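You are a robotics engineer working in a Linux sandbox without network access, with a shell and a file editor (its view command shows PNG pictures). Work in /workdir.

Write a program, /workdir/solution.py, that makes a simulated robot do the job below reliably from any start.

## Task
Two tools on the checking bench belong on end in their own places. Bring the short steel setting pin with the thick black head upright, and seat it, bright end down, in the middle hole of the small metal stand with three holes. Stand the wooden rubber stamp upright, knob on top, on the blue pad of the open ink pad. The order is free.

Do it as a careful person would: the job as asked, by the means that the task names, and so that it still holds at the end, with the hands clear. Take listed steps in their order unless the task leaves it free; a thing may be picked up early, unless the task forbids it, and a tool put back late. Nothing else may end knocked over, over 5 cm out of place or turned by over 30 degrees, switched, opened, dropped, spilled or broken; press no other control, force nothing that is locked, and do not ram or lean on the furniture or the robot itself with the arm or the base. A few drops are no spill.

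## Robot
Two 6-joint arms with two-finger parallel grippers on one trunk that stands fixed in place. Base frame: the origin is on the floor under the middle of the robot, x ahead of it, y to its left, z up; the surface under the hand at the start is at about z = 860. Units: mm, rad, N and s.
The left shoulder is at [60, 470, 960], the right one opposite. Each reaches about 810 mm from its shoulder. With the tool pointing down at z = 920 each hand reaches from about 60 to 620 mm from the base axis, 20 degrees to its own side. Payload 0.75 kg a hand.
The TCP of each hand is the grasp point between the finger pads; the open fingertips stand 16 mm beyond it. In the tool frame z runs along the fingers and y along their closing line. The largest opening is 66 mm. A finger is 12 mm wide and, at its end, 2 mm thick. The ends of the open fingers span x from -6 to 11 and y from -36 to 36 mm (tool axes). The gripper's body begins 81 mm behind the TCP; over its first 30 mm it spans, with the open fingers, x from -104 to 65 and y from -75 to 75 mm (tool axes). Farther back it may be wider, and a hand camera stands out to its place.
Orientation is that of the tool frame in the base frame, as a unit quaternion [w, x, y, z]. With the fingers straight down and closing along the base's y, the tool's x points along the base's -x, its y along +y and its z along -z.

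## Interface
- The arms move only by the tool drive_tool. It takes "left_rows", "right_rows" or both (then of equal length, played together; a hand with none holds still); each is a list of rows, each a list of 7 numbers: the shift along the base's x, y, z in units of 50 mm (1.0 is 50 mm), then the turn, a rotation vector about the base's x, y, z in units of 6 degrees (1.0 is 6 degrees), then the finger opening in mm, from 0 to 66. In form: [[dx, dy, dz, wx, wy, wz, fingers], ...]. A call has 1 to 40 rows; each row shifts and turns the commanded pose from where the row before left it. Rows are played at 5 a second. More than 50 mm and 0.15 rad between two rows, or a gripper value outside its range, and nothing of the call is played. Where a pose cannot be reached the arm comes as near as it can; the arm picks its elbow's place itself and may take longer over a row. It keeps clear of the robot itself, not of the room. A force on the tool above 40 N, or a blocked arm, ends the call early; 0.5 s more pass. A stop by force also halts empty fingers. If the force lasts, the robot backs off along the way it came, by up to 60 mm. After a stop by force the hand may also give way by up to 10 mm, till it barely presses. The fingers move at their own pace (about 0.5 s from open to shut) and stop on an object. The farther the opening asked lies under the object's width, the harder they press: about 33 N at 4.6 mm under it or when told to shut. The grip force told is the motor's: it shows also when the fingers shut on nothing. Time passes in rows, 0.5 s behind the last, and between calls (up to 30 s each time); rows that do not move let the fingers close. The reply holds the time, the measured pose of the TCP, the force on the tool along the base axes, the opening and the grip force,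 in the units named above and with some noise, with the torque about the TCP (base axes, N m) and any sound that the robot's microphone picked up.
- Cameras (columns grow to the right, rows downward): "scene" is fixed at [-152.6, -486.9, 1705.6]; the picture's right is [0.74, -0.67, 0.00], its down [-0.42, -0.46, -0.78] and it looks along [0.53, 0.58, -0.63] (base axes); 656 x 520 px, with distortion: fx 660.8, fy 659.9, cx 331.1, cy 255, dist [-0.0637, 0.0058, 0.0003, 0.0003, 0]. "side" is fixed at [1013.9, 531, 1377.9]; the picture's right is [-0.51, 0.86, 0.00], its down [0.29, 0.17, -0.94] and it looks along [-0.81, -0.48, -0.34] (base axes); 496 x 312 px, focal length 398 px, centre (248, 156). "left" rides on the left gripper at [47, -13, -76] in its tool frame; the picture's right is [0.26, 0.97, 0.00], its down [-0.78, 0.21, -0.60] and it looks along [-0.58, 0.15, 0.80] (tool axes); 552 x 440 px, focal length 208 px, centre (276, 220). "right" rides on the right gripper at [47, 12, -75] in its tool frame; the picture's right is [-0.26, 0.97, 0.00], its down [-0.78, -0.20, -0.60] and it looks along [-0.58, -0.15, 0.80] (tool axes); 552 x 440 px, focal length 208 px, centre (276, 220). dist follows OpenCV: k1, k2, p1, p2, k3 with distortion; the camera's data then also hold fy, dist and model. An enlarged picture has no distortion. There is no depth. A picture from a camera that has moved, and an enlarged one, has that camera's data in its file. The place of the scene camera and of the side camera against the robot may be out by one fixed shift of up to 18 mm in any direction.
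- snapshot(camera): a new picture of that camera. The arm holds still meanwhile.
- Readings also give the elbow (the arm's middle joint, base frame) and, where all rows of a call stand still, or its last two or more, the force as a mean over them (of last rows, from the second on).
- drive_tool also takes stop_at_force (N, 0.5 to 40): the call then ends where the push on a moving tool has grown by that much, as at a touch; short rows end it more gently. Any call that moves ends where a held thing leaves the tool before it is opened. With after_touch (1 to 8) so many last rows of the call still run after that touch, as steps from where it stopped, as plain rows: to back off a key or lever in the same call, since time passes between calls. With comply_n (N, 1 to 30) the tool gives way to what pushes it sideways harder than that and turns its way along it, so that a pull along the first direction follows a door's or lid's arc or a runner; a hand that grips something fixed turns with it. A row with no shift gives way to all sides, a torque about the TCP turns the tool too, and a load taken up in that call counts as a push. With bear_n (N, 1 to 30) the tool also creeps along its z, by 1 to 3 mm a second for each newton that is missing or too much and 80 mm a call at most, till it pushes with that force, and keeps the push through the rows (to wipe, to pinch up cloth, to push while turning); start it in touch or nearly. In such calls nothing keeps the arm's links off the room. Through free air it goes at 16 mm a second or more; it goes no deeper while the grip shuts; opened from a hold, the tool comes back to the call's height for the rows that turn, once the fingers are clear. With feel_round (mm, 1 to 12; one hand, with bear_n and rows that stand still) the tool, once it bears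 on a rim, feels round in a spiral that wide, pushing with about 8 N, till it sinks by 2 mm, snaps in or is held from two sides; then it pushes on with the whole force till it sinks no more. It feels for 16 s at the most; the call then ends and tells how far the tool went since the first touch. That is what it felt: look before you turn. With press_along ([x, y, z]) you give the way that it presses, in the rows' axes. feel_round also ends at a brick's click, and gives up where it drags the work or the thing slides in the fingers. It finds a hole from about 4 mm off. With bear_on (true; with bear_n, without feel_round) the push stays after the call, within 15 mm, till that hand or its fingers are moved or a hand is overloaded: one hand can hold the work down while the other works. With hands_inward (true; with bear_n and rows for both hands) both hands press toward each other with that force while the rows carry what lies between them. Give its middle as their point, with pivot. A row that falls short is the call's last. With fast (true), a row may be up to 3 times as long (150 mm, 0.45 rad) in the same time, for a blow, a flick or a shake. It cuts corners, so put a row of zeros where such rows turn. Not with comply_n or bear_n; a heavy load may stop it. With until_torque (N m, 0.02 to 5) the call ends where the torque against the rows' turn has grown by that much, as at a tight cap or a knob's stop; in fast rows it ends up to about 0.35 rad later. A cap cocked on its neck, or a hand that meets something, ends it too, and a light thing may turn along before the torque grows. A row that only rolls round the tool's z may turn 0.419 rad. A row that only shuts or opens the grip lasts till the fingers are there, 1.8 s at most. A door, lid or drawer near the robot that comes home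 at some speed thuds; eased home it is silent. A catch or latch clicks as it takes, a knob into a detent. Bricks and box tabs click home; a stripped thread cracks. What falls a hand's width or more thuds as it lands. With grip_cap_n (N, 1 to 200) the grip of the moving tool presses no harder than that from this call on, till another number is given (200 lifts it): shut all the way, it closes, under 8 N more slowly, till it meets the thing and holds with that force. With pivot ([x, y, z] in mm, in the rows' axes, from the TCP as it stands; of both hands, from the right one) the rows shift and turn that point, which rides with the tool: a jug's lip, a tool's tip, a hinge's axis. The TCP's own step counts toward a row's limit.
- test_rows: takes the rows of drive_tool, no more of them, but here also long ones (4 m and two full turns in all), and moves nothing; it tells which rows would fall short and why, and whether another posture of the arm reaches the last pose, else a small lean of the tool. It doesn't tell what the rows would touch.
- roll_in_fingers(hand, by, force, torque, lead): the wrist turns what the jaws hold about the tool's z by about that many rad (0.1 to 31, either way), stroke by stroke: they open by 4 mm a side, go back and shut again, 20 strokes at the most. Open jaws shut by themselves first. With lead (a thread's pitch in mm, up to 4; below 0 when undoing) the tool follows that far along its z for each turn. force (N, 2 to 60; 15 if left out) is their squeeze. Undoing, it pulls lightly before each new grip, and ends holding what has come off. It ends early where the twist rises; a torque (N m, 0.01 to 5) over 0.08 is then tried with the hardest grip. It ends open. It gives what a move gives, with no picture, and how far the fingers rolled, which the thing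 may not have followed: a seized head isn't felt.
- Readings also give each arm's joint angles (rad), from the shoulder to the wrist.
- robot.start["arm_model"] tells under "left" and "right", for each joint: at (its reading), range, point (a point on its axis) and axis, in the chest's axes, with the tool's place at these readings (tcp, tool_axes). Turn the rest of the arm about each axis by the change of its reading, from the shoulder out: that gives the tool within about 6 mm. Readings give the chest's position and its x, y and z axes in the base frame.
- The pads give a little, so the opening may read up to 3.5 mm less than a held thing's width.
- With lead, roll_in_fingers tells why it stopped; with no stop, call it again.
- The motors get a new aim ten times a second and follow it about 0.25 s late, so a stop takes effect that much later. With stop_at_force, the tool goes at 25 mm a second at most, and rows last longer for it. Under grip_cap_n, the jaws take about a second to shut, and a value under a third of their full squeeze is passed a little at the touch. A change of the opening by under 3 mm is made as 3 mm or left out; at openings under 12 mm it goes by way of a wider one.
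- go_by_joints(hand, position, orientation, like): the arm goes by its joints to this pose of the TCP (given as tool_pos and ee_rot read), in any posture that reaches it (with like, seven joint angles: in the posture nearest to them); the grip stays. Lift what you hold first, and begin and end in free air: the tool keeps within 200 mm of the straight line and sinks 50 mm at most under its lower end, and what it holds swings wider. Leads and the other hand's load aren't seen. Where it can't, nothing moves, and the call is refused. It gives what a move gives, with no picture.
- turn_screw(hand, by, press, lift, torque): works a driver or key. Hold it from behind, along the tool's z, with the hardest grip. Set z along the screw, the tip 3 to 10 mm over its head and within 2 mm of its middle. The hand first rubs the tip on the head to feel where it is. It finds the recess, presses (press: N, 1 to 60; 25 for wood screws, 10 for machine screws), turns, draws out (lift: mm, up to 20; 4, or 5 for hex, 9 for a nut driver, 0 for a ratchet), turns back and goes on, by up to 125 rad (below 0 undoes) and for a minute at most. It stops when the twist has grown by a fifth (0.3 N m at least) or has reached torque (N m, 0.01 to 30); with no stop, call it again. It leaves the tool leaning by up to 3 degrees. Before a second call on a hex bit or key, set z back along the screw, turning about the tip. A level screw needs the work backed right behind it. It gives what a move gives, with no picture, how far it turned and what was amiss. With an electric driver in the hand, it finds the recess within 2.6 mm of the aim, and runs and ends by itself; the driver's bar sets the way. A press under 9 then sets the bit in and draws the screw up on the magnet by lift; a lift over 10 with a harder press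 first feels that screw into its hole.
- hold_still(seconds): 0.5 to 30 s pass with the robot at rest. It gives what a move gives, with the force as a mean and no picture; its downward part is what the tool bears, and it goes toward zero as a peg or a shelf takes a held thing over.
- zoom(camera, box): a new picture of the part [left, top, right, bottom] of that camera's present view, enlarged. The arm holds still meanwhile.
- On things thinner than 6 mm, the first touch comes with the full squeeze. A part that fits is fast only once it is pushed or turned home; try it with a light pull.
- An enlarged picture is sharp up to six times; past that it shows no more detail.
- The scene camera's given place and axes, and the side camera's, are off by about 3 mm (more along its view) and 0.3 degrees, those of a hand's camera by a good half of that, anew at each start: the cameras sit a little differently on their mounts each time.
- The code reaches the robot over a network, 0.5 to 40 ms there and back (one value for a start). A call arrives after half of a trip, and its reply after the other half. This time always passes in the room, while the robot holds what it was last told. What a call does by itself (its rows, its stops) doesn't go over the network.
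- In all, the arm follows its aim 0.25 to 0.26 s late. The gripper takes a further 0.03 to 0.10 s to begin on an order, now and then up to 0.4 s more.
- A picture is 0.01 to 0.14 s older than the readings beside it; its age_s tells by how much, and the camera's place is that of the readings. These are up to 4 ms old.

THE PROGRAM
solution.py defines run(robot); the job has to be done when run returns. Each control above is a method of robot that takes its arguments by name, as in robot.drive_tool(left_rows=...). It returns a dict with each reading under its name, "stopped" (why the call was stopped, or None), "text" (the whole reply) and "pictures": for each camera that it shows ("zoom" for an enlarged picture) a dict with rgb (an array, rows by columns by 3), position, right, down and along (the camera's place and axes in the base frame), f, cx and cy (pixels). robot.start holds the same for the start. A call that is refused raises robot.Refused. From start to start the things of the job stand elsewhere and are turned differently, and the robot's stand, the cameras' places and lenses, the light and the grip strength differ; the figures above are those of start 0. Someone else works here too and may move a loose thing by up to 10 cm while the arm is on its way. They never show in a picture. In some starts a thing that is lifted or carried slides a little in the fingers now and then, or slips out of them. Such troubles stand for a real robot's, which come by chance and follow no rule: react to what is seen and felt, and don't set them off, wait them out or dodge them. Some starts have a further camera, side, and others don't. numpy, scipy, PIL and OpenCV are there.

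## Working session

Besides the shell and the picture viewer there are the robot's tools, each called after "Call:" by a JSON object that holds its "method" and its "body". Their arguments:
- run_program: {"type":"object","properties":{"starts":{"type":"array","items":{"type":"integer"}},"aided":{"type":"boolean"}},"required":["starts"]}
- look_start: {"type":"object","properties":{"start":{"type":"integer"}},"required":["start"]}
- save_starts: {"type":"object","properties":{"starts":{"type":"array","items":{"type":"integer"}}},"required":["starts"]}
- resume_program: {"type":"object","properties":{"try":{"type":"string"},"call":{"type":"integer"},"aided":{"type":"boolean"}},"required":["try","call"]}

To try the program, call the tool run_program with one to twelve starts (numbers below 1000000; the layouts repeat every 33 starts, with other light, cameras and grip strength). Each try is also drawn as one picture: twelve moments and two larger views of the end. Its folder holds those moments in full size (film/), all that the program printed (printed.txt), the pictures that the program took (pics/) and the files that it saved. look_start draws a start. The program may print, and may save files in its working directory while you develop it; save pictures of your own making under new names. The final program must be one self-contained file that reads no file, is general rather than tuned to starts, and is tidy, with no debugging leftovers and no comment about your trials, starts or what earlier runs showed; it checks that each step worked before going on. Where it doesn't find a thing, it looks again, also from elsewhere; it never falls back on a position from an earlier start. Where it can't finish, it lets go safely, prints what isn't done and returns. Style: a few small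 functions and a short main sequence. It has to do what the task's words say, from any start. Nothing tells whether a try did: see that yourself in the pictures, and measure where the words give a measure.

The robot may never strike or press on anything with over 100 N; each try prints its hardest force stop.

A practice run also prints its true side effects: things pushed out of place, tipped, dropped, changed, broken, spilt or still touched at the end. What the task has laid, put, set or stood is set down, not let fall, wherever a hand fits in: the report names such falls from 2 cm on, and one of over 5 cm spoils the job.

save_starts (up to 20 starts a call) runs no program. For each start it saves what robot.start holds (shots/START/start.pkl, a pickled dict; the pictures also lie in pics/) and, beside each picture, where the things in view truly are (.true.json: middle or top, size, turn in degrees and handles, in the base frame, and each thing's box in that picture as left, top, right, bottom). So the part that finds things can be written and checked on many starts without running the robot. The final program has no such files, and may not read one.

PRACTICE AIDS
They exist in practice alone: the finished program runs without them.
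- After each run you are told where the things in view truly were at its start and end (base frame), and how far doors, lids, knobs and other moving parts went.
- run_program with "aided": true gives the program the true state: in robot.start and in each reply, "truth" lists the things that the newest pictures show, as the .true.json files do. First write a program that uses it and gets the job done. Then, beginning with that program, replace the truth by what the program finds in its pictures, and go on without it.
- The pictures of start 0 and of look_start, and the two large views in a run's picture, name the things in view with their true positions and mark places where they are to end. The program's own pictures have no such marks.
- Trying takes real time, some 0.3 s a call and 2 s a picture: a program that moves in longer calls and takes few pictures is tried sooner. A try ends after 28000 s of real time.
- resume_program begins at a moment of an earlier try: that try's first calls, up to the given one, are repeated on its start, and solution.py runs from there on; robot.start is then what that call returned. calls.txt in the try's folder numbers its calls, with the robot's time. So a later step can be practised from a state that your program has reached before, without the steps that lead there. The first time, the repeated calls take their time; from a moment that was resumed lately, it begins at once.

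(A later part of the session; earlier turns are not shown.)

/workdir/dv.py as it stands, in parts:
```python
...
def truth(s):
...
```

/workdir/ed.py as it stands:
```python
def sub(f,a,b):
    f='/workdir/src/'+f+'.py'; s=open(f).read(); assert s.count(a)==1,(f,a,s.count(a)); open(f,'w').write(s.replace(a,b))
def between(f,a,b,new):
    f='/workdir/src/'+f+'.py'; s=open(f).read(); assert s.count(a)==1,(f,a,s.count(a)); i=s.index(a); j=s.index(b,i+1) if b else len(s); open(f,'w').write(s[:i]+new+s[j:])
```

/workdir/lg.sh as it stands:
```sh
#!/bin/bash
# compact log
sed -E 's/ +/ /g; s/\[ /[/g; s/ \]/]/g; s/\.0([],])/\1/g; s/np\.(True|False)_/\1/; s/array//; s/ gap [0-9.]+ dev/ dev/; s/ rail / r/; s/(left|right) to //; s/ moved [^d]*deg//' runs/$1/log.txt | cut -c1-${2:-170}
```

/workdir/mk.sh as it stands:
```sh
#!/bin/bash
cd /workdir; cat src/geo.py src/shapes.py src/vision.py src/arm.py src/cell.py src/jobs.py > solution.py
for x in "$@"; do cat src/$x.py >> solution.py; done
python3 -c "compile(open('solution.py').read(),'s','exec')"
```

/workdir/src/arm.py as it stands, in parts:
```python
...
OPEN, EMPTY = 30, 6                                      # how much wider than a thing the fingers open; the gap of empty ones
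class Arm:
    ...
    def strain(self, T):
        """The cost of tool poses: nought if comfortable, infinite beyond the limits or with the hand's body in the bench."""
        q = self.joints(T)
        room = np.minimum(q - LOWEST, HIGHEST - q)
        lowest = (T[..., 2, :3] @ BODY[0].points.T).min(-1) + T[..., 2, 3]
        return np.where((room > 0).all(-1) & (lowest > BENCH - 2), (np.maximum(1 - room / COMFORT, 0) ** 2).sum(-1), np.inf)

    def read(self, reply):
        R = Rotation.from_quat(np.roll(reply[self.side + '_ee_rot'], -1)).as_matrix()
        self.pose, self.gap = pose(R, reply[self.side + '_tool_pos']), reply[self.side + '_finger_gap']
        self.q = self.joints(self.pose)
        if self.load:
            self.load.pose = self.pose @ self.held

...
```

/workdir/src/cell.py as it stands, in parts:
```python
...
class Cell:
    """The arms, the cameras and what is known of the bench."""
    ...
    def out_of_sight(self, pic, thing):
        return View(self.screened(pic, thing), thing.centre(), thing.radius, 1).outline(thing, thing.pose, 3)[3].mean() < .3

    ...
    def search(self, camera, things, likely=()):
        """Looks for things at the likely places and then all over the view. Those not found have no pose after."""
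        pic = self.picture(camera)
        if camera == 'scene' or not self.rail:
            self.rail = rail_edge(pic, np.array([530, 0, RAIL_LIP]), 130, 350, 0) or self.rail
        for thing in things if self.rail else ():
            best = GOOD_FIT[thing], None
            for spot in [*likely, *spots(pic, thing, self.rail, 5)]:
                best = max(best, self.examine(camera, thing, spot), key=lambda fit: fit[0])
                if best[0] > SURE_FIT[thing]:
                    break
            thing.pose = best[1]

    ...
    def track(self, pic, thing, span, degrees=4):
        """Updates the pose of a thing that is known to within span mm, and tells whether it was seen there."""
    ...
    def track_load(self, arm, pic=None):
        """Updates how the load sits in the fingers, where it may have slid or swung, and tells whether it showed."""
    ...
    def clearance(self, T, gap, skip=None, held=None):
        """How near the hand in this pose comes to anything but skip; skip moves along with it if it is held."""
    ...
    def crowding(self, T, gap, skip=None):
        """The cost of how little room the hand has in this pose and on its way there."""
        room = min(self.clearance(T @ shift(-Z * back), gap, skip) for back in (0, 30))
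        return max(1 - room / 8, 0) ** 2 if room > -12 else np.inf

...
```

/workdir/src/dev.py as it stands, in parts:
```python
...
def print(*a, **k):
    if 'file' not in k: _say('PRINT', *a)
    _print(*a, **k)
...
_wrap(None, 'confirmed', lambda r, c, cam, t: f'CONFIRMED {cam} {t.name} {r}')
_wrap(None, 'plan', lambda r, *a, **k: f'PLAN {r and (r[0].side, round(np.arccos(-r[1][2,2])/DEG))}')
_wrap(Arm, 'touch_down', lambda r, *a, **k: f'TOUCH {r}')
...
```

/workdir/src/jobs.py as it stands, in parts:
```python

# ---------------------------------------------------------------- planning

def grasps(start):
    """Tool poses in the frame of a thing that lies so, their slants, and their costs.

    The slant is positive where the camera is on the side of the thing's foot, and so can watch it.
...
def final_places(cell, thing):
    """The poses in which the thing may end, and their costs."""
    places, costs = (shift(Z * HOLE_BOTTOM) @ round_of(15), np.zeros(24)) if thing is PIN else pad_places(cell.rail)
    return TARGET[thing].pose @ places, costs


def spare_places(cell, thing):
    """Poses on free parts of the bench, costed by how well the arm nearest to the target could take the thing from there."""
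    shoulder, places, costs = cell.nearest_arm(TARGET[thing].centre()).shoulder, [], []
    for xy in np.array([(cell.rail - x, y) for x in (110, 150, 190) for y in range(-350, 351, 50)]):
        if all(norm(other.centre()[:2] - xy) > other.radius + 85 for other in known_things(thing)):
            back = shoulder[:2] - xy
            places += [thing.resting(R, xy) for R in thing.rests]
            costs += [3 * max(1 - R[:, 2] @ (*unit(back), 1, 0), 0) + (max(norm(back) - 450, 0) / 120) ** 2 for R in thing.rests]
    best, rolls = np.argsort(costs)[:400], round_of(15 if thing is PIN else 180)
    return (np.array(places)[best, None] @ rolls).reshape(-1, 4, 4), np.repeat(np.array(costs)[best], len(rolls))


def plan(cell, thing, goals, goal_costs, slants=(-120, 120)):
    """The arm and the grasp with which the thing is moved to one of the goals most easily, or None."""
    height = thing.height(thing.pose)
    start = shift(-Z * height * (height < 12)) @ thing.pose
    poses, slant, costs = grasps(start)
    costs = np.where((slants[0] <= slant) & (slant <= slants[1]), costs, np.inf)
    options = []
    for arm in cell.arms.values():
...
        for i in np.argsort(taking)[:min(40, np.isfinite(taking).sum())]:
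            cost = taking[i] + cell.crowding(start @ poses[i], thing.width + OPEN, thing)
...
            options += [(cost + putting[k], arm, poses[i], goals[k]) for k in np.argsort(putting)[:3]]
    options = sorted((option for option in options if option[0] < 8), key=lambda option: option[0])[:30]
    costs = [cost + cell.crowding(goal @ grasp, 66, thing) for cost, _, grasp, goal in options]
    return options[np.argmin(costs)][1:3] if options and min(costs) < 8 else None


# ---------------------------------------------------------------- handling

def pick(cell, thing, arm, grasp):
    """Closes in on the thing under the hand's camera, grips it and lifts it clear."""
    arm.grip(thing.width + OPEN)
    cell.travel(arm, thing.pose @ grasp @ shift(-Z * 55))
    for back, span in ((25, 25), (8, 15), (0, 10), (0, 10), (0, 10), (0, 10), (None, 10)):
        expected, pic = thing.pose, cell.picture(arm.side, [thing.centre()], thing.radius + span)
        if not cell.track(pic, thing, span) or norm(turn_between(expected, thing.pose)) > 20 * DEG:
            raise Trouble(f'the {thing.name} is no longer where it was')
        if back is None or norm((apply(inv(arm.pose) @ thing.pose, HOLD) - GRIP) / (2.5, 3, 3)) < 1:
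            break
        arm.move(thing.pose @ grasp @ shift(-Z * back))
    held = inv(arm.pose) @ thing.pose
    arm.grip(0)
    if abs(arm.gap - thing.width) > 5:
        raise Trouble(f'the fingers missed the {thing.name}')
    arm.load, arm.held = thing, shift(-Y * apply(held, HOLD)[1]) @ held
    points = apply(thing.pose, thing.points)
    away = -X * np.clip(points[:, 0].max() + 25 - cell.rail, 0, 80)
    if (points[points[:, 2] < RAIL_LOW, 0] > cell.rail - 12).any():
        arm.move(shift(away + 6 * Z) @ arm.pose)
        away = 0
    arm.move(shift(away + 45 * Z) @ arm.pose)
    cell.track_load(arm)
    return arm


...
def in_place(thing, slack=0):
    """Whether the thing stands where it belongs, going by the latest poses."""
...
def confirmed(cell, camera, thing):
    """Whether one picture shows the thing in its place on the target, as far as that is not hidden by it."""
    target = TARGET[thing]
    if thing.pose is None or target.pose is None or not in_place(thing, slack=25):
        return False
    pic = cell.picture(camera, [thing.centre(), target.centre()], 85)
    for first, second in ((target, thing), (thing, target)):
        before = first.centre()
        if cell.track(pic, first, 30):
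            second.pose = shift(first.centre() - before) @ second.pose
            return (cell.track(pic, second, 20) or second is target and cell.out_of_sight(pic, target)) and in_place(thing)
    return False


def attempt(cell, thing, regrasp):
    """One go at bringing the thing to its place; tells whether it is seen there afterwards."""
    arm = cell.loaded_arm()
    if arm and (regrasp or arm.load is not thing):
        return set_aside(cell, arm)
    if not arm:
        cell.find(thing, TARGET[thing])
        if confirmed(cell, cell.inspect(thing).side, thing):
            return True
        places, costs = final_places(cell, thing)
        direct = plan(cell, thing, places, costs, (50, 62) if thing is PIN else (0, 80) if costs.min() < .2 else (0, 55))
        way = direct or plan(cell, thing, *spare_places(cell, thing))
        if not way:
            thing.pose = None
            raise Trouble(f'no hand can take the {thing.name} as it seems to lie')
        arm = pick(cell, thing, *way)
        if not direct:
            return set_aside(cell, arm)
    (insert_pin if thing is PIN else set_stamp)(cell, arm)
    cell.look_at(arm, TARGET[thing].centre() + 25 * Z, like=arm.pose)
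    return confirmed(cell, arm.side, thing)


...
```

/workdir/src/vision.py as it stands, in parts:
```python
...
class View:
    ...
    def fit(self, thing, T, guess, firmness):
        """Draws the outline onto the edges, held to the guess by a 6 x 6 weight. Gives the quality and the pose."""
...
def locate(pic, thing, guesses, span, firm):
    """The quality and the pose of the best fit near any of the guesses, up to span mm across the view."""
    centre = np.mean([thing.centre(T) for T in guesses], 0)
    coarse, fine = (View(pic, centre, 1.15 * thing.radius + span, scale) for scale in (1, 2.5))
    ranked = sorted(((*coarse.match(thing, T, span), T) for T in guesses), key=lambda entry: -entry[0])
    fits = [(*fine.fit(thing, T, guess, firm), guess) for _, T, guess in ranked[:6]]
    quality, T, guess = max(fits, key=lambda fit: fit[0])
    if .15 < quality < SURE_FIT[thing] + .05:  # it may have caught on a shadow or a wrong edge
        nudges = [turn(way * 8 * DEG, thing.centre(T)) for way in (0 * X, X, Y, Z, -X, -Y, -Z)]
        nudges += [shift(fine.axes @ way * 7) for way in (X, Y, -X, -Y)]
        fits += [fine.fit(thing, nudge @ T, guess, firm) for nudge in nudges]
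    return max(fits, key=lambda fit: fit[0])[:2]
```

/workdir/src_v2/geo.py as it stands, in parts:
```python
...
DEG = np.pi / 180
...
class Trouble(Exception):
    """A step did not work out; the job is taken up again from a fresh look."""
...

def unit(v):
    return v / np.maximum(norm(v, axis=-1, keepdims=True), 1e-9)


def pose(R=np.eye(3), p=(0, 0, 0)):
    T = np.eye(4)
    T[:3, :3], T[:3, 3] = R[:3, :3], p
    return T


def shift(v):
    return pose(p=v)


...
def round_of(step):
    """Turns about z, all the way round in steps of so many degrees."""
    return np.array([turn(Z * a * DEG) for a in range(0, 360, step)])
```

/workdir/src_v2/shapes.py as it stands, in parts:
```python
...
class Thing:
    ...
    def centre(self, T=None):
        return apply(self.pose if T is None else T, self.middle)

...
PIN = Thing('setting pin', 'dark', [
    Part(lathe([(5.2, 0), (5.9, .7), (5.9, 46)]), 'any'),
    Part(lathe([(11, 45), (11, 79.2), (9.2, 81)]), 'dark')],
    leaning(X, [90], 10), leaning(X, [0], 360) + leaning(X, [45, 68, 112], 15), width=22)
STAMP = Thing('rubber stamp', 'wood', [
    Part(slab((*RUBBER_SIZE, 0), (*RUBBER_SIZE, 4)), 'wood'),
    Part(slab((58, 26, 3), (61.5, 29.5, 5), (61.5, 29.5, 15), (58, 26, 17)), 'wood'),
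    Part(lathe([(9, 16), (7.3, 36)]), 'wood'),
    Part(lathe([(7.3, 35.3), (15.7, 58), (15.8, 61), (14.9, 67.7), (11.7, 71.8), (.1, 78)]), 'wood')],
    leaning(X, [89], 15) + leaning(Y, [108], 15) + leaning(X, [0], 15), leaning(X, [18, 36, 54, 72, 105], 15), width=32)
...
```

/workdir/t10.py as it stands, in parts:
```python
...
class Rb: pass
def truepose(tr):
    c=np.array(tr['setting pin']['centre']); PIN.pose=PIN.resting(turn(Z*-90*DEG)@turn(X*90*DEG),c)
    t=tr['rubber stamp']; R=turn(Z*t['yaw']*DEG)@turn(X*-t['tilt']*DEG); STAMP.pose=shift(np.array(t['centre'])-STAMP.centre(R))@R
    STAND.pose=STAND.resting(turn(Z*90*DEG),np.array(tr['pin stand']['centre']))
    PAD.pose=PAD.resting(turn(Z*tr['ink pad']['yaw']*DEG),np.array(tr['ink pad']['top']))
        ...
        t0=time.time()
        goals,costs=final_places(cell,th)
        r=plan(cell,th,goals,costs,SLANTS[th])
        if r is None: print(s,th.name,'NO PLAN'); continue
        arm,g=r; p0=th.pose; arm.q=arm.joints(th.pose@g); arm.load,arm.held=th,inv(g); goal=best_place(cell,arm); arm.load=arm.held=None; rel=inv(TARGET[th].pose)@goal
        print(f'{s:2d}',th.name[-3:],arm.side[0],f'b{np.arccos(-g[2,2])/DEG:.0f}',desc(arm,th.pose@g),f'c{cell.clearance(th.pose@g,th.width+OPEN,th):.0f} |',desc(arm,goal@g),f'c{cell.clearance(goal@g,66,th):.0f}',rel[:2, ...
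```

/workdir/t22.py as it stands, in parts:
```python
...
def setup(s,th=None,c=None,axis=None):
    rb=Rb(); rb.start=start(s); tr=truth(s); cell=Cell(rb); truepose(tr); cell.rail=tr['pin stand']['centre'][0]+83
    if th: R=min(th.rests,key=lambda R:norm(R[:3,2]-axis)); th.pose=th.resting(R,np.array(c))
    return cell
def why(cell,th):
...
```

```bash
cd /workdir && export OMP_NUM_THREADS=1 && cat > t24.py <<'E'
from t22 import *
for s,th,c,a in [(26,STAMP,(495,28),(.9,-.2,-.3)),(2,PIN,(476,-17),(.6,.8,0)),(14,PIN,(400,6),(.5,.9,0)),(25,STAMP,(457,113),(.8,-.5,-.3)),(10,STAMP,(445,2),(.9,-.2,-.3))]:
    print(s,th.name,c,a); why(setup(s,th,c,np.array(a)),th)
E
python3 t24.py
```

```text
26 rubber stamp (495, 28) (0.9, -0.2, -0.3)
  l 120 c1.9 hd  -61 lean  18 q[ 0.9  0.7 -0.1  1.2 -0.6] s0.7 room -4/-2 put 1.3 -4
  l 120 c3.7 hd  -76 lean  30 q[ 0.8  1.  -0.4  1.  -0.5] s0.0 room -10/-6 put 1.2 -11
  r 120 c3.7 hd   46 lean  30 q[ 0.9  0.8 -0.   0.9  1.3] s0.3 room -10/-6 put inf -115
2 setting pin (476, -17) (0.6, 0.8, 0)
  r 120 c1.2 hd   50 lean  30 q[ 0.7  1.1  0.   0.7 -0.1] s0.0 room -3/-3 put 0.0 -19
  r 120 c1.9 hd   74 lean  33 q[ 0.8  1.1  0.4  0.8 -0.3] s0.0 room -10/-8 put 0.0 -19
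  r 120 c1.9 hd   26 lean  33 q[ 0.7  1.2 -0.4  0.7  0.2] s0.0 room -10/-8 put 0.0 -19
14 setting pin (400, 6) (0.5, 0.9, 0)
  l 48 c0.5 hd -120 lean  42 q[ 0.8  1.2 -0.8  1.2 -1.4] s0.0 room -19/-19 put 1.1 1
  l 55 c0.6 hd -120 lean  35 q[ 0.8  1.1 -0.6  1.2 -1.5] s0.0 room -18/-18 put 1.0 2
  l 62 c0.6 hd -120 lean  28 q[ 0.8  1.1 -0.5  1.2 -1.6] s0.0 room -11/-11 put 0.5 -7
25 rubber stamp (457, 113) (0.8, -0.5, -0.3)
  l 120 c1.2 hd  -30 lean  12 q[ 0.6  1.2  0.1  1.1 -0.2] s0.0 room 4/4 put inf -115
  l 105 c1.1 hd  150 lean   3 q[ 0.9  0.8 -0.   1.5 -0.2] s0.2 room 6/6 put inf -59
  l 120 c1.9 hd  -76 lean  18 q[ 0.6  1.3 -0.2  1.  -0.1] s0.0 room -4/-2 put inf -115
10 rubber stamp (445, 2) (0.9, -0.2, -0.3)
  r 120 c1.9 hd   31 lean  18 q[ 0.8  0.9 -0.1  1.1  1.3] s0.1 room -4/-2 put 2.9 -4
  l 120 c1.9 hd  -61 lean  18 q[ 0.8  0.9 -0.1  1.1 -0.7] s0.1 room -4/-2 put 2.0 -4
  r 105 c1.7 hd   85 lean  15 q[0.9 0.7 0.2 1.3 1.1] s0.7 room -2/0 put 3.7 -2
```

```bash
cd /workdir && export OMP_NUM_THREADS=1 && cat > e5.py <<'E'
from ed import *
sub('jobs','for x in (110, 150, 190)','for x in (145, 185, 225)')
sub('jobs','''    best, rolls = np.argsort(costs)[:400], round_of(15 if thing is PIN else 180)
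    return (np.array(places)[best, None] @ rolls).reshape(-1, 4, 4), np.repeat(np.array(costs)[best], len(rolls))
''','''    best, rolls = np.argsort(costs)[:len(costs) // 3], round_of(15 if thing is PIN else 180)
    return (np.array(places)[best, None] @ rolls).reshape(-1, 4, 4), np.repeat(np.array(costs)[best], len(rolls))
''')
between('jobs','def plan(','# ---------------------------------------------------------------- handling','''def easiest_move(cell, thing, goals, goal_costs, slants=(-120, 120)):
    """The cost, the arm and the grasp of the easiest way to move the thing to one of the goals."""
    height = thing.height(thing.pose)
    start = shift(-Z * height * (height < 12)) @ thing.pose
    poses, slant, costs = grasps(start)
    costs = np.where((slants[0] <= slant) & (slant <= slants[1]), costs, np.inf)
    options = []
    for arm in cell.arms.values():
        taking = costs + np.maximum(*(arm.strain(start @ poses @ shift(-Z * back)) for back in (0, 45)))
        for i in np.argsort(taking)[:40]:
            cost = taking[i] + cell.crowding(start @ poses[i], thing.width + OPEN, thing)
            putting = goal_costs + arm.strain(goals @ poses[i]) if cost < np.inf else []
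            options += [(cost + putting[k], arm, poses[i], goals[k]) for k in np.argsort(putting)[:3]]
    options = [(cost + cell.crowding(goal @ grasp, 66, thing), arm, grasp) for cost, arm, grasp, goal in sorted(options, key=first)[:30]]
    return min(options, key=first, default=(np.inf, None, None))


def plan(cell, thing):
    """The arm and the grasp for the next move, and whether this is to the thing's place rather than to a spare one."""
    places, costs = final_places(cell, thing)
    slants = (50, 62) if thing is PIN else (0, 80) if costs.min() < .2 else (0, 55)  # those that keep a narrow place in view
    cost, arm, grasp = easiest_move(cell, thing, places, costs - costs.min(), slants)
    if cost > DETOUR:
        spare_cost, *way = easiest_move(cell, thing, *spare_places(cell, thing))
        if spare_cost + DETOUR / 2 < min(cost, 4 * DETOUR):
            return *way, False
    if cost > 3 * DETOUR:
        thing.pose = None
        raise Trouble(f'no hand can take the {thing.name} as it seems to lie')
    return arm, grasp, True


''')
sub('jobs','''# ---------------------------------------------------------------- planning
''','''# ---------------------------------------------------------------- planning

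DETOUR = 3.5  # the cost of a direct move from which it may pay to set the thing down on the way

''')
between('jobs','        places, costs = final_places(cell, thing)\n        direct =','        if not direct:','''        arm, grasp, direct = plan(cell, thing)
        pick(cell, thing, arm, grasp)
''')
sub('jobs','    cell.track_load(arm)\n    return arm\n','    cell.track_load(arm)\n')
sub('geo','def unit(v):','''def first(entry):
    return entry[0]


def unit(v):''')
sub('jobs','''    for first, second in ((target, thing), (thing, target)):
        before = first.centre()
        if cell.track(pic, first, 30):
            second.pose = shift(first.centre() - before) @ second.pose
            return (cell.track(pic, second, 20) or second is target and cell.out_of_sight(pic, target)) and in_place(thing)
''','''    for one, other in ((target, thing), (thing, target)):
        before = one.centre()
        if cell.track(pic, one, 30):
            other.pose = shift(one.centre() - before) @ other.pose
            return (cell.track(pic, other, 20) or other is target and cell.out_of_sight(pic, target)) and in_place(thing)
''')
sub('vision','key=lambda entry: -entry[0])','key=first, reverse=True)')
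s=open('src/vision.py').read().replace('key=lambda fit: fit[0]','key=first'); open('src/vision.py','w').write(s)
s=open('src/cell.py').read().replace('key=lambda fit: fit[0]','key=first'); open('src/cell.py','w').write(s)
sub('dev',"f'PLAN {r and (r[0].side, round(np.arccos(-r[1][2,2])/DEG))}')","f'PLAN {r[0].side} {round(np.arccos(-r[1][2,2])/DEG)} direct {r[2]}')\n_wrap(None, 'easiest_move', lambda r, *a, **k: f'COST {r[0]:.1f}')")
E
python3 e5.py; cat > t21.py <<'E'
from t10 import *
for s in S:
    rb=Rb(); rb.start=start(s); tr=truth(s); cell=Cell(rb); truepose(tr); cell.rail=tr['pin stand']['centre'][0]+83; out=[]
    for th in (PIN,STAMP):
        t0=time.time(); r=plan(cell,th)
        out.append(f'{r[0].side[0]}{np.arccos(-r[1][2,2])/DEG:.0f}{"" if r[2] else "relay"} c{cell.clearance(th.pose@r[1],th.width+OPEN,th):.0f}'+(f' {time.time()-t0:.0f}s' if time.time()-t0>1 else ''))
    print(s,*out,end=' | ')
E
python3 t21.py; python3 - <<'E'
s=open('/workdir/t23.py').read()
i=s.index("        goals,costs=final_places"); j=s.index("        arm,g=r;")
s=s[:i]+'''        try: *r,d=plan(cell,th)
        except Trouble: path.append('NONE'); th.pose=T; break
        if d: path.append('ok'); break
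'''+s[j:]
open('/workdir/t23.py','w').write(s)
E
time python3 t23.py 0 160
```

```text
0 r55 c2 l62 c2 | 2 r55 c2 l62 c2 | 3 r55 c2 l80 c1 | 4 r55 c2 l80 c1 | 6 r55 c2 l62 c2 | 8 r55 c2 l80 c1 | 9 r55 c2 l30 c8 | 10 r55 c2 l80 c1 | 11 r55 c2 l62 c2 | 12 r55 c2 l80 c9 | 13 r55 c2 l80 c1 | 14 r55 c2 l62 c2 | 15 r55 c2 l80relay c1 1s | 16 r55 c2 l62 c2 | 17 r55 c2 l80relay c1 | 18 r55 c2 l55 c3 | 19 r55 c2 l80 c1 | 20 r55 c2 l62 c2 | 22 r55 c2 l62 c2 | 23 r55 c2 l55 c0 | 25 r55 c2 l62 c2 | 26 r55 c2 l80 c-5 1s | 27 r55 c2 l80 c1 | 28 r55 c2 l62 c2 | 29 r55 c2 l80 c1 | 30 r55 c2 l55 c5 | 32 r55 c2 l80 c1 | 2 setting pin ['NONE'] rail 513.0 [476. -17. 871.] [0.6 0.8 0. ] -> [476. -17. 871.] [0.6 0.8 0. ]
15 rubber stamp ['l', 'l', 'ok'] rail 513.0 [398. 150. 883.] [ 0.7  0.7 -0.3] -> [368. 350. 899.] [0. 0. 1.]
15 setting pin ['r', 'r', 'r', 'r'] rail 513.0 [ 391. -183.  871.] [0.9 0.3 0. ] -> [ 288. -200.  871.] [-0.6 -0.8  0. ]
Counter({('rubber stamp', 1, 'ok'): 65, ('setting pin', 1, 'ok'): 56, ('setting pin', 2, 'ok'): 22, ('rubber stamp', 2, 'ok'): 14, ('setting pin', 1, 'NONE'): 1, ('rubber stamp', 3, 'ok'): 1, ('setting pin', 4, 'r'): 1})
real	2m15.798s
user	2m14.171s
sys	0m1.552s
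```

```bash
cd /workdir && export OMP_NUM_THREADS=1 && python3 - <<'E'
from ed import *
sub('jobs','(max(norm(back) - 450, 0) / 120) ** 2','((norm(back) - 470) / 120) ** 2')
E
./mk.sh dev; python3 -m pyflakes solution.py 2>/dev/null | head
```

```text
(no output)
```

Call:
{"method": "run_program", "body": {"starts": [26,30,12,9,4,17], "aided": true}}

```text
start 26: the program ran to its end; ended at 123 s after 96 calls; force stops 0; side effects: none; picture: runs/020_start26/film.png
truly, at the start (base frame, mm): setting pin middle [534.0, -119.0, 871.0], turned -89.0 degrees; middle pin stand hole top [480.0, -270.0, 872.0], turned -90.0 degrees; rubber stamp middle [542.0, 20.0, 897.0], turned -90.0 degrees; ink pad top [458.0, 252.0, 874.0], turned -20.0 degrees; pin stand middle [480.0, -270.0, 879.0], turned -90.0 degrees; ink pad middle [471.0, 286.0, 868.0], turned -20.0 degrees
truly, at the end (base frame, mm): setting pin middle [481.0, -271.0, 912.0], turned 66.0 degrees; middle pin stand hole top [480.0, -270.0, 872.0], turned -90.0 degrees; rubber stamp middle [451.0, 241.0, 913.0], turned -35.0 degrees; ink pad top [459.0, 252.0, 874.0], turned -20.0 degrees; ink pad middle [471.0, 285.0, 868.0], turned -20.0 degrees; pin stand middle [480.0, -270.0, 879.0], turned -90.0 degrees; left battery catch middle [700.0, -609.0, 1077.0], turned to 0.0 degrees (shut 0.0, open 50.0); battery pack middle [700.0, -640.0, 1096.0], turned -90.0 degrees
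truly, parts that move: middle bench drawer slides from 0 (shut) to 360 (open) mm: 0 at the start, 0 to 0 on the way, 0 at the end; left battery catch turns from 0 (shut) to 50 (open) degrees: 0 at the start, 0 to 0 on the way, 0 at the end; scanner switch slides from 0 (shut) to 16 (open) mm: 0 at the start, 0 to 0 on the way, 0 at the end; left bench drawer slides from 0 (shut) to 360 (open) mm: 0 at the start, 0 to 0 on the way, 0 at the end

start 30: the program ran to its end; ended at 199 s after 172 calls; force stops 0; side effects: stamp is still touched; picture: runs/020_start30/film.png
truly, at the start (base frame, mm): setting pin middle [484.0, -69.0, 871.0], turned -89.0 degrees; middle pin stand hole top [430.0, -220.0, 872.0], turned -90.0 degrees; rubber stamp middle [485.0, 77.0, 895.0], turned -72.0 degrees; ink pad top [522.0, 168.0, 874.0], turned -167.0 degrees; left battery catch middle [650.0, -558.0, 1077.0], turned to 0.0 degrees (shut 0.0, open 50.0); battery pack middle [650.0, -590.0, 1096.0], turned -90.0 degrees; right battery catch middle [650.0, -622.0, 1077.0], turned to 0.0 degrees (shut 0.0, open 50.0); pin stand middle [430.0, -220.0, 879.0], turned -90.0 degrees; scanner tool head middle [649.0, -592.0, 965.0], turned -90.0 degrees; left bench drawer middle [398.0, 397.0, 741.0], slid to 0.0 (shut 0.0, open 360.0)
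truly, at the end (base frame, mm): setting pin middle [430.0, -219.0, 912.0], turned 79.0 degrees; middle pin stand hole top [429.0, -220.0, 872.0], turned -90.0 degrees; rubber stamp middle [599.0, 319.0, 975.0], turned 35.0 degrees; ink pad top [522.0, 168.0, 874.0], turned -167.0 degrees; ink pad middle [530.0, 133.0, 868.0], turned -167.0 degrees; spare flat rail middle [562.0, 100.0, 895.0], turned -90.0 degrees; spare box rail middle [685.0, 100.0, 924.0], turned -90.0 degrees; wire brush middle [860.0, 509.0, 874.0], turned -86.0 degrees; left bench drawer middle [398.0, 397.0, 741.0], slid to 0.0 (shut 0.0, open 360.0); sanding block middle [795.0, 600.0, 875.0], turned -96.0 degrees; left battery catch middle [650.0, -558.0, 1077.0], turned to 0.0 degrees (shut 0.0, open 50.0); battery pack middle [650.0, -590.0, 1096.0], turned -90.0 degrees; right battery catch middle [650.0, -622.0, 1077.0], turned to 0.0 degrees (shut 0.0, open 50.0); pin stand middle [429.0, -220.0, 879.0], turned -90.0 degrees; scanner switch middle [614.0, -582.0, 905.0], slid to 0.0 (shut 0.0, open 16.0); cross rail middle [935.0, 80.0, 875.0], turned -88.0 degrees
truly, parts that move: left battery catch turns from 0 (shut) to 50 (open) degrees: 0 at the start, 0 to 0 on the way, 0 at the end; right battery catch turns from 0 (shut) to 50 (open) degrees: 0 at the start, 0 to 0 on the way, 0 at the end; left bench drawer slides from 0 (shut) to 360 (open) mm: 0 at the start, 0 to 0 on the way, 0 at the end; middle bench drawer slides from 0 (shut) to 360 (open) mm: 0 at the start, 0 to 0 on the way, 0 at the end; scanner switch slides from 0 (shut) to 16 (open) mm: 0 at the start, 0 to 0 on the way, 0 at the end
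the ink pad is no longer where it was
the ink pad is no longer where it was
the ink pad is not where it seemed to be
es, costs = spare_places(cell, arm.load)
                    ~~~~~~~~~~~~^^^^^^^^^^^^^^^^
  File "solution.py", line 711, in spare_places
    shoulder, places, costs = cell.nearest_arm(TARGET[thing].centre()).shoulder, [], []
                                               ~~~~~~~~~~~~~~~~~~~~^^
  File "solution.py", line 112, in centre
    return apply(self.pose if T is None else T, self.middle)
  File "solution.py", line 53, in apply
    return np.asarray(points, float) @ T[:3, :3].T + T[:3, 3]
                                       ~^^^^^^^^
TypeError: 'NoneType' object is not subscriptable

start 12: the program ran to its end; ended at 528 s after 329 calls; force stops 13, the hardest at 40 N; side effects: none; picture: runs/020_start12/film.png
truly, at the start (base frame, mm): setting pin middle [484.0, -119.0, 871.0], turned -89.0 degrees; middle pin stand hole top [430.0, -270.0, 872.0], turned -90.0 degrees; rubber stamp middle [480.0, 19.0, 893.0], turned -91.0 degrees; ink pad top [332.0, 78.0, 874.0], turned -104.0 degrees; pin stand middle [430.0, -270.0, 879.0], turned -90.0 degrees; ink pad middle [367.0, 70.0, 868.0], turned -104.0 degrees; left bench drawer middle [398.0, 347.0, 741.0], slid to 0.0 (shut 0.0, open 360.0)
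truly, at the end (base frame, mm): setting pin middle [423.0, -266.0, 912.0], turned 78.0 degrees; middle pin stand hole top [423.0, -267.0, 872.0], turned -90.0 degrees; rubber stamp middle [383.0, 246.0, 876.0], turned 56.0 degrees; ink pad top [332.0, 78.0, 874.0], turned -104.0 degrees; pin stand middle [423.0, -267.0, 879.0], turned -90.0 degrees; left battery catch middle [650.0, -609.0, 1077.0], turned to 0.0 degrees (shut 0.0, open 50.0); battery pack middle [650.0, -640.0, 1096.0], turned -90.0 degrees; right battery catch middle [650.0, -672.0, 1077.0], turned to 0.0 degrees (shut 0.0, open 50.0)
truly, parts that move: left bench drawer slides from 0 (shut) to 360 (open) mm: 0 at the start, 0 to 0 on the way, 0 at the end; middle bench drawer slides from 0 (shut) to 360 (open) mm: 0 at the start, 0 to 0 on the way, 0 at the end; left battery catch turns from 0 (shut) to 50 (open) degrees: 0 at the start, 0 to 0 on the way, 0 at the end; scanner switch slides from 0 (shut) to 16 (open) mm: 0 at the start, 0 to 0 on the way, 0 at the end; right battery catch turns from 0 (shut) to 50 (open) degrees: 0 at the start, 0 to 0 on the way, 0 at the end
e it was
the left arm stopped short: stopped in row 4 (left hand): the force on the tool passed its limit at 40 N (the readings are from after the stop); the commanded pose is now the measured one
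the left arm stopped short: stopped in row 3 (left hand): the force on the tool passed its limit at 40 N (the readings are from after the stop); the commanded pose is now the measured one
the left arm stopped short: stopped in row 2 (left hand): the force on the tool passed its limit at 40 N (the readings are from after the stop); the commanded pose is now the measured one
the left arm stopped short: stopped in row 5 (left hand): the force on the tool passed its limit at 40 N (the readings are from after the stop); the commanded pose is now the measured one
the left arm stopped short: stopped in row 2 (left hand): the force on the tool passed its limit at 40 N (the readings are from after the stop); the commanded pose is now the measured one
the left arm stopped short: stopped in row 2 (left hand): the force on the tool passed its limit at 40 N (the readings are from after the stop); the commanded pose is now the measured one
the left arm stopped short: stopped in row 3 (left hand): the force on the tool passed its limit at 40 N (the readings are from after the stop); the commanded pose is now the measured one
the left arm stopped short: stopped in row 4 (left hand): the force on the tool passed its limit at 40 N (the readings are from after the stop); the commanded pose is now the measured one
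the left arm stopped short: stopped in row 2 (left hand): the force on the tool passed its limit at 40 N (the readings are from after the stop); the commanded pose is now the measured one
the left arm stopped short: stopped in row 3 (left hand): the force on the tool passed its limit at 40 N (the readings are from after the stop); the commanded pose is now the measured one
the left arm stopped short: stopped in row 4 (left hand): the force on the tool passed its limit at 40 N (the readings are from after the stop); the commanded pose is now the measured one
the left arm stopped short: stopped in row 2 (left hand): the force on the tool passed its limit at 40 N (the readings are from after the stop); the commanded pose is now the measured one
the left arm stopped short: stopped in row 2 (left hand): the force on the tool passed its limit at 40 N (the readings are from after the stop); the commanded pose is now the measured one
not done: the rubber stamp is not in its place

start 9: the program ran to its end; ended at 129 s after 97 calls; force stops 0; side effects: none; picture: runs/020_start9/film.png
truly, at the start (base frame, mm): setting pin middle [534.0, -69.0, 871.0], turned -89.0 degrees; middle pin stand hole top [480.0, -220.0, 872.0], turned -90.0 degrees; rubber stamp middle [524.0, 51.0, 899.0], turned 171.0 degrees; ink pad top [526.0, 133.0, 874.0], turned 75.0 degrees; pin stand middle [480.0, -220.0, 879.0], turned -90.0 degrees; left bench drawer middle [448.0, 397.0, 741.0], slid to 0.0 (shut 0.0, open 360.0)
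truly, at the end (base frame, mm): setting pin middle [474.0, -217.0, 912.0], turned 81.0 degrees; middle pin stand hole top [473.0, -218.0, 872.0], turned -90.0 degrees; rubber stamp middle [521.0, 128.0, 913.0], turned -105.0 degrees; ink pad top [526.0, 133.0, 874.0], turned 75.0 degrees; left battery catch middle [700.0, -559.0, 1077.0], turned to 0.0 degrees (shut 0.0, open 50.0); pin stand middle [473.0, -218.0, 879.0], turned -90.0 degrees; battery pack middle [700.0, -590.0, 1096.0], turned -90.0 degrees; right battery catch middle [700.0, -622.0, 1077.0], turned to 0.0 degrees (shut 0.0, open 50.0); left bench drawer middle [448.0, 397.0, 741.0], slid to 0.0 (shut 0.0, open 360.0)
truly, parts that move: left bench drawer slides from 0 (shut) to 360 (open) mm: 0 at the start, 0 to 0 on the way, 0 at the end; middle bench drawer slides from 0 (shut) to 360 (open) mm: 0 at the start, 0 to 0 on the way, 0 at the end; scanner switch slides from 0 (shut) to 16 (open) mm: 0 at the start, 0 to 0 on the way, 0 at the end; left battery catch turns from 0 (shut) to 50 (open) degrees: 0 at the start, 0 to 0 on the way, 0 at the end; right battery catch turns from 0 (shut) to 50 (open) degrees: 0 at the start, 0 to 0 on the way, 0 at the end

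start 4: the program ran to its end; ended at 252 s after 180 calls; force stops 0; side effects: none; picture: runs/020_start4/film.png
truly, at the start (base frame, mm): setting pin middle [534.0, -69.0, 871.0], turned -89.0 degrees; middle pin stand hole top [480.0, -220.0, 872.0], turned -90.0 degrees; rubber stamp middle [542.0, 70.0, 897.0], turned -90.0 degrees; ink pad top [311.0, 172.0, 874.0], turned -99.0 degrees; left battery catch middle [700.0, -558.0, 1077.0], turned to 0.0 degrees (shut 0.0, open 50.0); pin stand middle [480.0, -220.0, 879.0], turned -90.0 degrees; ink pad middle [347.0, 166.0, 868.0], turned -99.0 degrees; battery pack middle [700.0, -590.0, 1096.0], turned -90.0 degrees; right battery catch middle [700.0, -622.0, 1077.0], turned to 0.0 degrees (shut 0.0, open 50.0); left bench drawer middle [448.0, 397.0, 741.0], slid to 0.0 (shut 0.0, open 360.0)
truly, at the end (base frame, mm): setting pin middle [478.0, -221.0, 912.0], turned 82.0 degrees; middle pin stand hole top [478.0, -221.0, 872.0], turned -90.0 degrees; rubber stamp middle [314.0, 172.0, 913.0], turned -95.0 degrees; ink pad top [318.0, 172.0, 874.0], turned -95.0 degrees; ink pad middle [353.0, 169.0, 868.0], turned -95.0 degrees; pin stand middle [478.0, -221.0, 879.0], turned -90.0 degrees; left battery catch middle [700.0, -558.0, 1077.0], turned to 0.0 degrees (shut 0.0, open 50.0); battery pack middle [700.0, -590.0, 1096.0], turned -90.0 degrees; right battery catch middle [700.0, -622.0, 1077.0], turned to 0.0 degrees (shut 0.0, open 50.0); left bench drawer middle [448.0, 397.0, 741.0], slid to 0.0 (shut 0.0, open 360.0)
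truly, parts that move: left battery catch turns from 0 (shut) to 50 (open) degrees: 0 at the start, 0 to 0 on the way, 0 at the end; right battery catch turns from 0 (shut) to 50 (open) degrees: 0 at the start, 0 to 0 on the way, 0 at the end; left bench drawer slides from 0 (shut) to 360 (open) mm: 0 at the start, 0 to 0 on the way, 0 at the end; middle bench drawer slides from 0 (shut) to 360 (open) mm: 0 at the start, 0 to 0 on the way, 0 at the end; scanner switch slides from 0 (shut) to 16 (open) mm: 0 at the start, 0 to 0 on the way, 0 at the end
the ink pad is no longer where it was
solution.py:340: RuntimeWarning: Mean of empty slice.
  if seen.mean() < .2 or seen.sum() < 20:
  ret = ret.dtype.type(ret / rcount)
solution.py:536: RuntimeWarning: Mean of empty slice.
  return View(self.screened(pic, thing), thing.centre(), thing.radius, 1).outline(thing, thing.pose, 3)[3].mean() < .3
the ink pad is no longer where it was
the ink pad is no longer where it was

start 17: the program ran to its end; ended at 155 s after 119 calls; force stops 0; side effects: none; picture: runs/020_start17/film.png
truly, at the start (base frame, mm): setting pin middle [484.0, -119.0, 871.0], turned -89.0 degrees; middle pin stand hole top [430.0, -270.0, 872.0], turned -90.0 degrees; rubber stamp middle [492.0, 20.0, 897.0], turned -90.0 degrees; ink pad top [345.0, 232.0, 874.0], turned -136.0 degrees; pin stand middle [430.0, -270.0, 879.0], turned -90.0 degrees; left battery catch middle [650.0, -608.0, 1077.0], turned to 0.0 degrees (shut 0.0, open 50.0); ink pad middle [370.0, 206.0, 868.0], turned -136.0 degrees; battery pack middle [650.0, -640.0, 1096.0], turned -90.0 degrees; right battery catch middle [650.0, -672.0, 1077.0], turned to 0.0 degrees (shut 0.0, open 50.0);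 left bench drawer middle [398.0, 347.0, 741.0], slid to 0.0 (shut 0.0, open 360.0); scanner tool head middle [649.0, -642.0, 965.0], turned -90.0 degrees
truly, at the end (base frame, mm): setting pin middle [428.0, -270.0, 912.0], turned 69.0 degrees; middle pin stand hole top [427.0, -271.0, 872.0], turned -90.0 degrees; rubber stamp middle [346.0, 233.0, 913.0], turned -136.0 degrees; ink pad top [345.0, 232.0, 874.0], turned -136.0 degrees; pin stand middle [427.0, -271.0, 879.0], turned -90.0 degrees; left battery catch middle [650.0, -608.0, 1077.0], turned to 0.0 degrees (shut 0.0, open 50.0); ink pad middle [370.0, 206.0, 868.0], turned -136.0 degrees; battery pack middle [650.0, -640.0, 1096.0], turned -90.0 degrees; right battery catch middle [650.0, -672.0, 1077.0], turned to 0.0 degrees (shut 0.0, open 50.0); left bench drawer middle [398.0, 347.0, 741.0], slid to 0.0 (shut 0.0, open 360.0)
truly, parts that move: left battery catch turns from 0 (shut) to 50 (open) degrees: 0 at the start, 0 to 0 on the way, 0 at the end; right battery catch turns from 0 (shut) to 50 (open) degrees: 0 at the start, 0 to 0 on the way, 0 at the end; left bench drawer slides from 0 (shut) to 360 (open) mm: 0 at the start, 0 to 0 on the way, 0 at the end; scanner switch slides from 0 (shut) to 16 (open) mm: 0 at the start, 0 to 0 on the way, 0 at the end; middle bench drawer slides from 0 (shut) to 360 (open) mm: 0 at the start, 0 to 0 on the way, 0 at the end
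```

```bash
cd /workdir && ./lg.sh 020_start12 175 | awk 'f||/CONFIRMED.*pin True/{f=1;print}' | sed 's/ F \[.*//; s/ dev \[.*//' | head -95
```

```text
[54 66.2] CONFIRMED right setting pin True
[55 70.7] swing [300. -470. 1150.] z [0. 0. -100.] q [0. -0.3 1.6 0. 1.9 0.] err [3.5 0.7 5.7] r513.0
[56 76.9] swing [431.5 20.6 1020.4] z [48. -13. -87.] q [-1. 0.5 1. 0.4 1.2 -0.8] err [-1.5 0.7 -13.4] r513.0
[58 76.9] fit#31 examine stamp q=0.47 c=[488.6 18.3 894.6] tilt 52 true [480, 19, 893] tilt 56 yaw -91.0
[58 76.9] RAIL 521.0
[58 76.9] CONFIRMED left rubber stamp False
[58 76.9] COST 1.5
[58 76.9] PLAN left 80 direct True
[59 79.2] grip left 62 -> 62.1
[60 80.7] swing [476.6 16.7 961.6] z [47. -0. -88.] q [-1. 0.8 0.7 0.4 1.3 -0.9] err [-0.7 -1.1 -10.4] r521.0
[61 80.7] fit#32 track stamp q=0.53 c=[485.1 18.1 893.2] tilt 53 true [480, 19, 893] tilt 56 yaw -91.0
[62 82.4] move [487.8 16.7 933.6] err [1.5 -1.1 -7.3] 0.6deg
[63 82.4] fit#33 track stamp q=0.56 c=[483.9 17.5 892.6] tilt 53 true [480, 19, 893] tilt 56 yaw -91.0
[64 83.8] move [494.2 16.1 917.8] err [-0.4 -1.3 -1.5] 0.3deg
[65 83.8] fit#34 track stamp q=0.56 c=[483.1 16.8 892.3] tilt 53 true [480, 19, 893] tilt 56 yaw -91.0
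[66 85.2] move [497. 15.2 910.4] err [1. 0.7 -8.4] 0.5deg
[67 85.2] fit#35 track stamp q=0.55 c=[482.3 16. 891.8] tilt 53 true [480, 19, 893] tilt 56 yaw -91.0
[68 86.7] move [496.1 14.3 910.] err [2.4 2.8 -6.6] 0.7deg
[69 86.7] fit#36 track stamp q=0.56 c=[482.6 16.1 891.8] tilt 53 true [480, 19, 893] tilt 56 yaw -91.0
[70 88] move [496.4 14.3 910.] err [0.3 -0.1 0.1] 0.0deg
[71 88] fit#37 track stamp q=0.56 c=[482.8 16.2 892.2] tilt 53 true [480, 19, 893] tilt 56 yaw -91.0
[72 89.5] grip left 0 -> 29.1
[73 91.9] move [476.6 13.1 956.4] err [-0.5 -1.9 -2.9] 0.3deg
[74 91.9] fit#38 track_load stamp q=0.50 c=[462.6 13.6 934.1] tilt 54 true [458, 15, 935] tilt 56 yaw -93.0
[74 91.9] HELD True [-0.8 0.4 8.] axis [-99. -1. -15.] gap 29.1
[75 95.6] swing [234.3 -34.7 981.5] z [62. -17. -77.] q [-1.5 0.4 1.4 0.7 1.2 -1.4] err [-0.6 -0.5 1.] r521.0
[77 95.6] fit#39 examine k pad q=0.60 c=[345. 67.5 882.4] tilt 4 true [332, 78, 874] tilt None yaw -104.0
[78 95.6] fit#40 track_load stamp q=0.38 c=[224.1 -31.9 961.9] tilt 42 true [219, -27, 958] tilt 44 yaw -101.0
[78 95.6] HELD True [-0.8 0.8 7.2] axis [-99. -1. -14.] gap 29.1
[79 100.1] swing [332.6 68.5 994.9] z [95. -31. -7.] q [-1.3 0.3 2.1 2. 1.1 -2.4] err [0.1 -0.2 6.6] r521.0
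[80 100.1] fit#41 track_load stamp q=0.23 c=[341. 66.8 980.4] tilt 6 true [345, 83, 971] tilt 4 yaw -103.0
[80 100.1] HELD False [-0.8 0.8 7.2] axis [-99. -1. -14.] gap 29.1
[80 100.1] fit#42 track k pad q=0.00 c=[336.2 55.6 874.2] tilt 4 true [332, 78, 874] tilt None yaw -104.0
[80 100.1] SIGHT [0.8 -4.4 51.5]
[81 103.3] move [330.7 68.3 974.8] err [0.4 0.8 1.3] 0.5deg
[82 103.3] fit#43 track_load stamp q=0.27 c=[340.1 67.4 954.8] tilt 6 true [344, 85, 946] tilt 4 yaw -103.0
[82 103.3] HELD True [-0.9 0.3 7.4] axis [-99. -1. -17.] gap 29.1
[82 103.3] fit#44 track k pad q=0.00 c=[341.3 69.6 887.7] tilt 5 true [332, 78, 874] tilt None yaw -104.0
[82 103.3] SIGHT [0.9 -1.9 26.5]
[83 105.7] move [331.6 68.9 962.] err [-0.7 1.1 -0.6] 0.3deg
[84 106.7] move [330.9 70. 958.4] err [-0.6 -0.9 -1.2] 0.1deg
[85 107.6] move [330.9 70. 954.2] err [-0.6 -0.2 -1.1] 0.2deg
[86 108.5] move [330.9 70. 950.1] err [-0.9 -0.1 -1.8] 0.1deg
[87 109.5] move [330.9 70. 945.3] err [-0.3 0.4 -0.1] 0.3deg
[88 110.5] move [330.9 70. 942.2] err [1. 0.4 0.6] 0.4deg
[89 111.4] move [330.9 70. 939.8] err [2. 0.4 2.7] 0.7deg
[90 112.4] move [330.9 70. 939.5] err [1.9 0.2 3.] 0.7deg
[91 113.1] EASE
[91 113.1] TOUCH True
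[92 113.1] fit#45 track_load stamp q=0.22 c=[345.2 68. 921.] tilt 3 true [344, 87, 913] tilt 1 yaw -102.0
[92 113.1] HELD False [-0.9 0.3 7.4] axis [-99. -1. -17.] gap 29.1
[92 113.1] fit#46 track k pad q=0.02 c=[347. 67.4 880.6] tilt 5 true [332, 78, 874] tilt None yaw -104.0
[92 113.1] PRINT the ink pad is no longer where it was
[93 115.1] grip left 0 -> 29.1
[94 117.2] move [333.4 70.2 982.5] err [0.3 0.2 -0.9] 0.6deg
[95 120.7] swing [233.1 -31.9 996.1] z [62. -17. -77.] q [-1.5 0.4 1.3 0.7 1.2 -1.4] err [1.4 -0.8 0.1] r521.0
[97 120.7] fit#47 examine k pad q=0.58 c=[345. 68.3 883.] tilt 4 true [332, 78, 874] tilt None yaw -104.0
[98 120.7] fit#48 track_load stamp q=0.25 c=[229.7 -30.5 972.] tilt 45 true [220, -25, 972] tilt 45 yaw -102.0
[98 120.7] HELD True [-2.6 1.2 14.1] axis [-100. -1. -8.] gap 29.1
[99 124.7] swing [325.5 68.3 993.2] z [99. -11. -1.] q [-1.4 0.4 2. 1.8 1.4 -2.4] err [-1.2 0.1 0.8] r521.0
[100 124.7] fit#49 track_load stamp q=0.13 c=[351.9 66.3 982.4] tilt 45 true [336, 84, 963] tilt 5 yaw -91.0
[100 124.7] HELD False [-2.6 1.2 14.1] axis [-100. -1. -8.] gap 29.1
[100 124.7] fit#50 track k pad q=0.00 c=[339.9 54.5 874.4] tilt 4 true [332, 78, 874] tilt None yaw -104.0
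[100 124.7] SIGHT [1. -1.6 45.6]
[101 127.1] move [323.6 68.2 973.2] err [0.1 0.3 -3.4] 0.5deg
[102 127.1] fit#51 track_load stamp q=0.23 c=[331.7 68.3 963.1] tilt 10 true [336, 85, 940] tilt 5 yaw -91.0
[102 127.1] HELD False [-2.6 1.2 14.1] axis [-100. -1. -8.] gap 29.1
[102 127.1] fit#52 track k pad q=0.05 c=[351.2 67.8 892.5] tilt 5 true [332, 78, 874] tilt None yaw -104.0
[102 127.1] SIGHT [0.5 0.3 21.6]
[103 129.4] move [324.6 68.3 960.2] err [1. 1.1 -1.4] 0.2deg
[104 130.3] move [325.6 69.4 955.8] err [0.7 0.2 -0.7] 0.2deg
[105 131.3] move [325.6 69.4 952.1] err [0.5 1. -0.5] 0.4deg
[106 132.3] move [325.6 69.4 948.6] err [0.5 2. 1.2] 0.4deg
[107 133.2] move [325.6 69.4 946.8] err [-0.1 0.8 -1.] 0.5deg
[108 134.2] move [325.6 69.4 942.8] err [-0.7 -1.1 1.1] 0.8deg
[109 135.1] move [325.6 69.4 940.9] err [-0.1 -1.3 3.] 0.5deg
[110 136.1] move [325.6 69.4 940.9] err [0. -1.5 2.9] 0.7deg
[111 136.8] EASE
[111 136.8] TOUCH True
[112 136.8] fit#53 track_load stamp q=0.19 c=[340.5 67.5 924.5] tilt 5 true [338, 85, 915] tilt 5 yaw -91.0
[112 136.8] HELD False [-2.6 1.2 14.1] axis [-100. -1. -8.] gap 29.1
[112 136.8] fit#54 track k pad q=0.01 c=[344.8 68.3 881.5] tilt 5 true [332, 78, 874] tilt None yaw -104.0
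[112 136.8] PRINT the ink pad is no longer where it was
[113 138.6] grip left 0 -> 29.1
[114 140.5] move [325.7 67. 979.6] err [-0.1 -1. -4.2] 0.4deg
[115 148.4] swing [364.4 267.2 924.6] z [-9. -18. -98.] q [-0.5 0.1 1.9 -0.2 1.1 -2.7] err [3. -2.3 5.6] r521.0
[116 148.4] fit#55 track_load stamp q=0.31 c=[380.3 248.6 919.9] tilt 90 true [384, 248, 929] tilt 89 yaw 49.0
[116 148.4] HELD True [-1.9 0.7 11.] axis [-100. -1. -6.] gap 29.1
[117 151.8] move [365.1 268.3 899.6] err [0.8 0.7 -0.6] 0.3deg
[118 152.7] move [365.9 269. 896.] err [0.6 -0.1 -0.3] 0.5deg
[119 153.7] move [365.9 269. 892.7] err [2.4 -0.7 0.9] 0.5deg
[120 154.6] move [365.9 269. 890.6] err [0.1 0. -0.8] 0.3deg
[121 155.6] move [365.9 269. 886.8] err [-0.2 -0.9 1.] 0.7deg
[122 156.5] move [365.9 269. 884.8] err [1.3 -1.1 0.5] 0.7deg
[123 157.5] move [365.9 269. 882.3] err [-1.3 0.4 -1.4] 0.5deg
```

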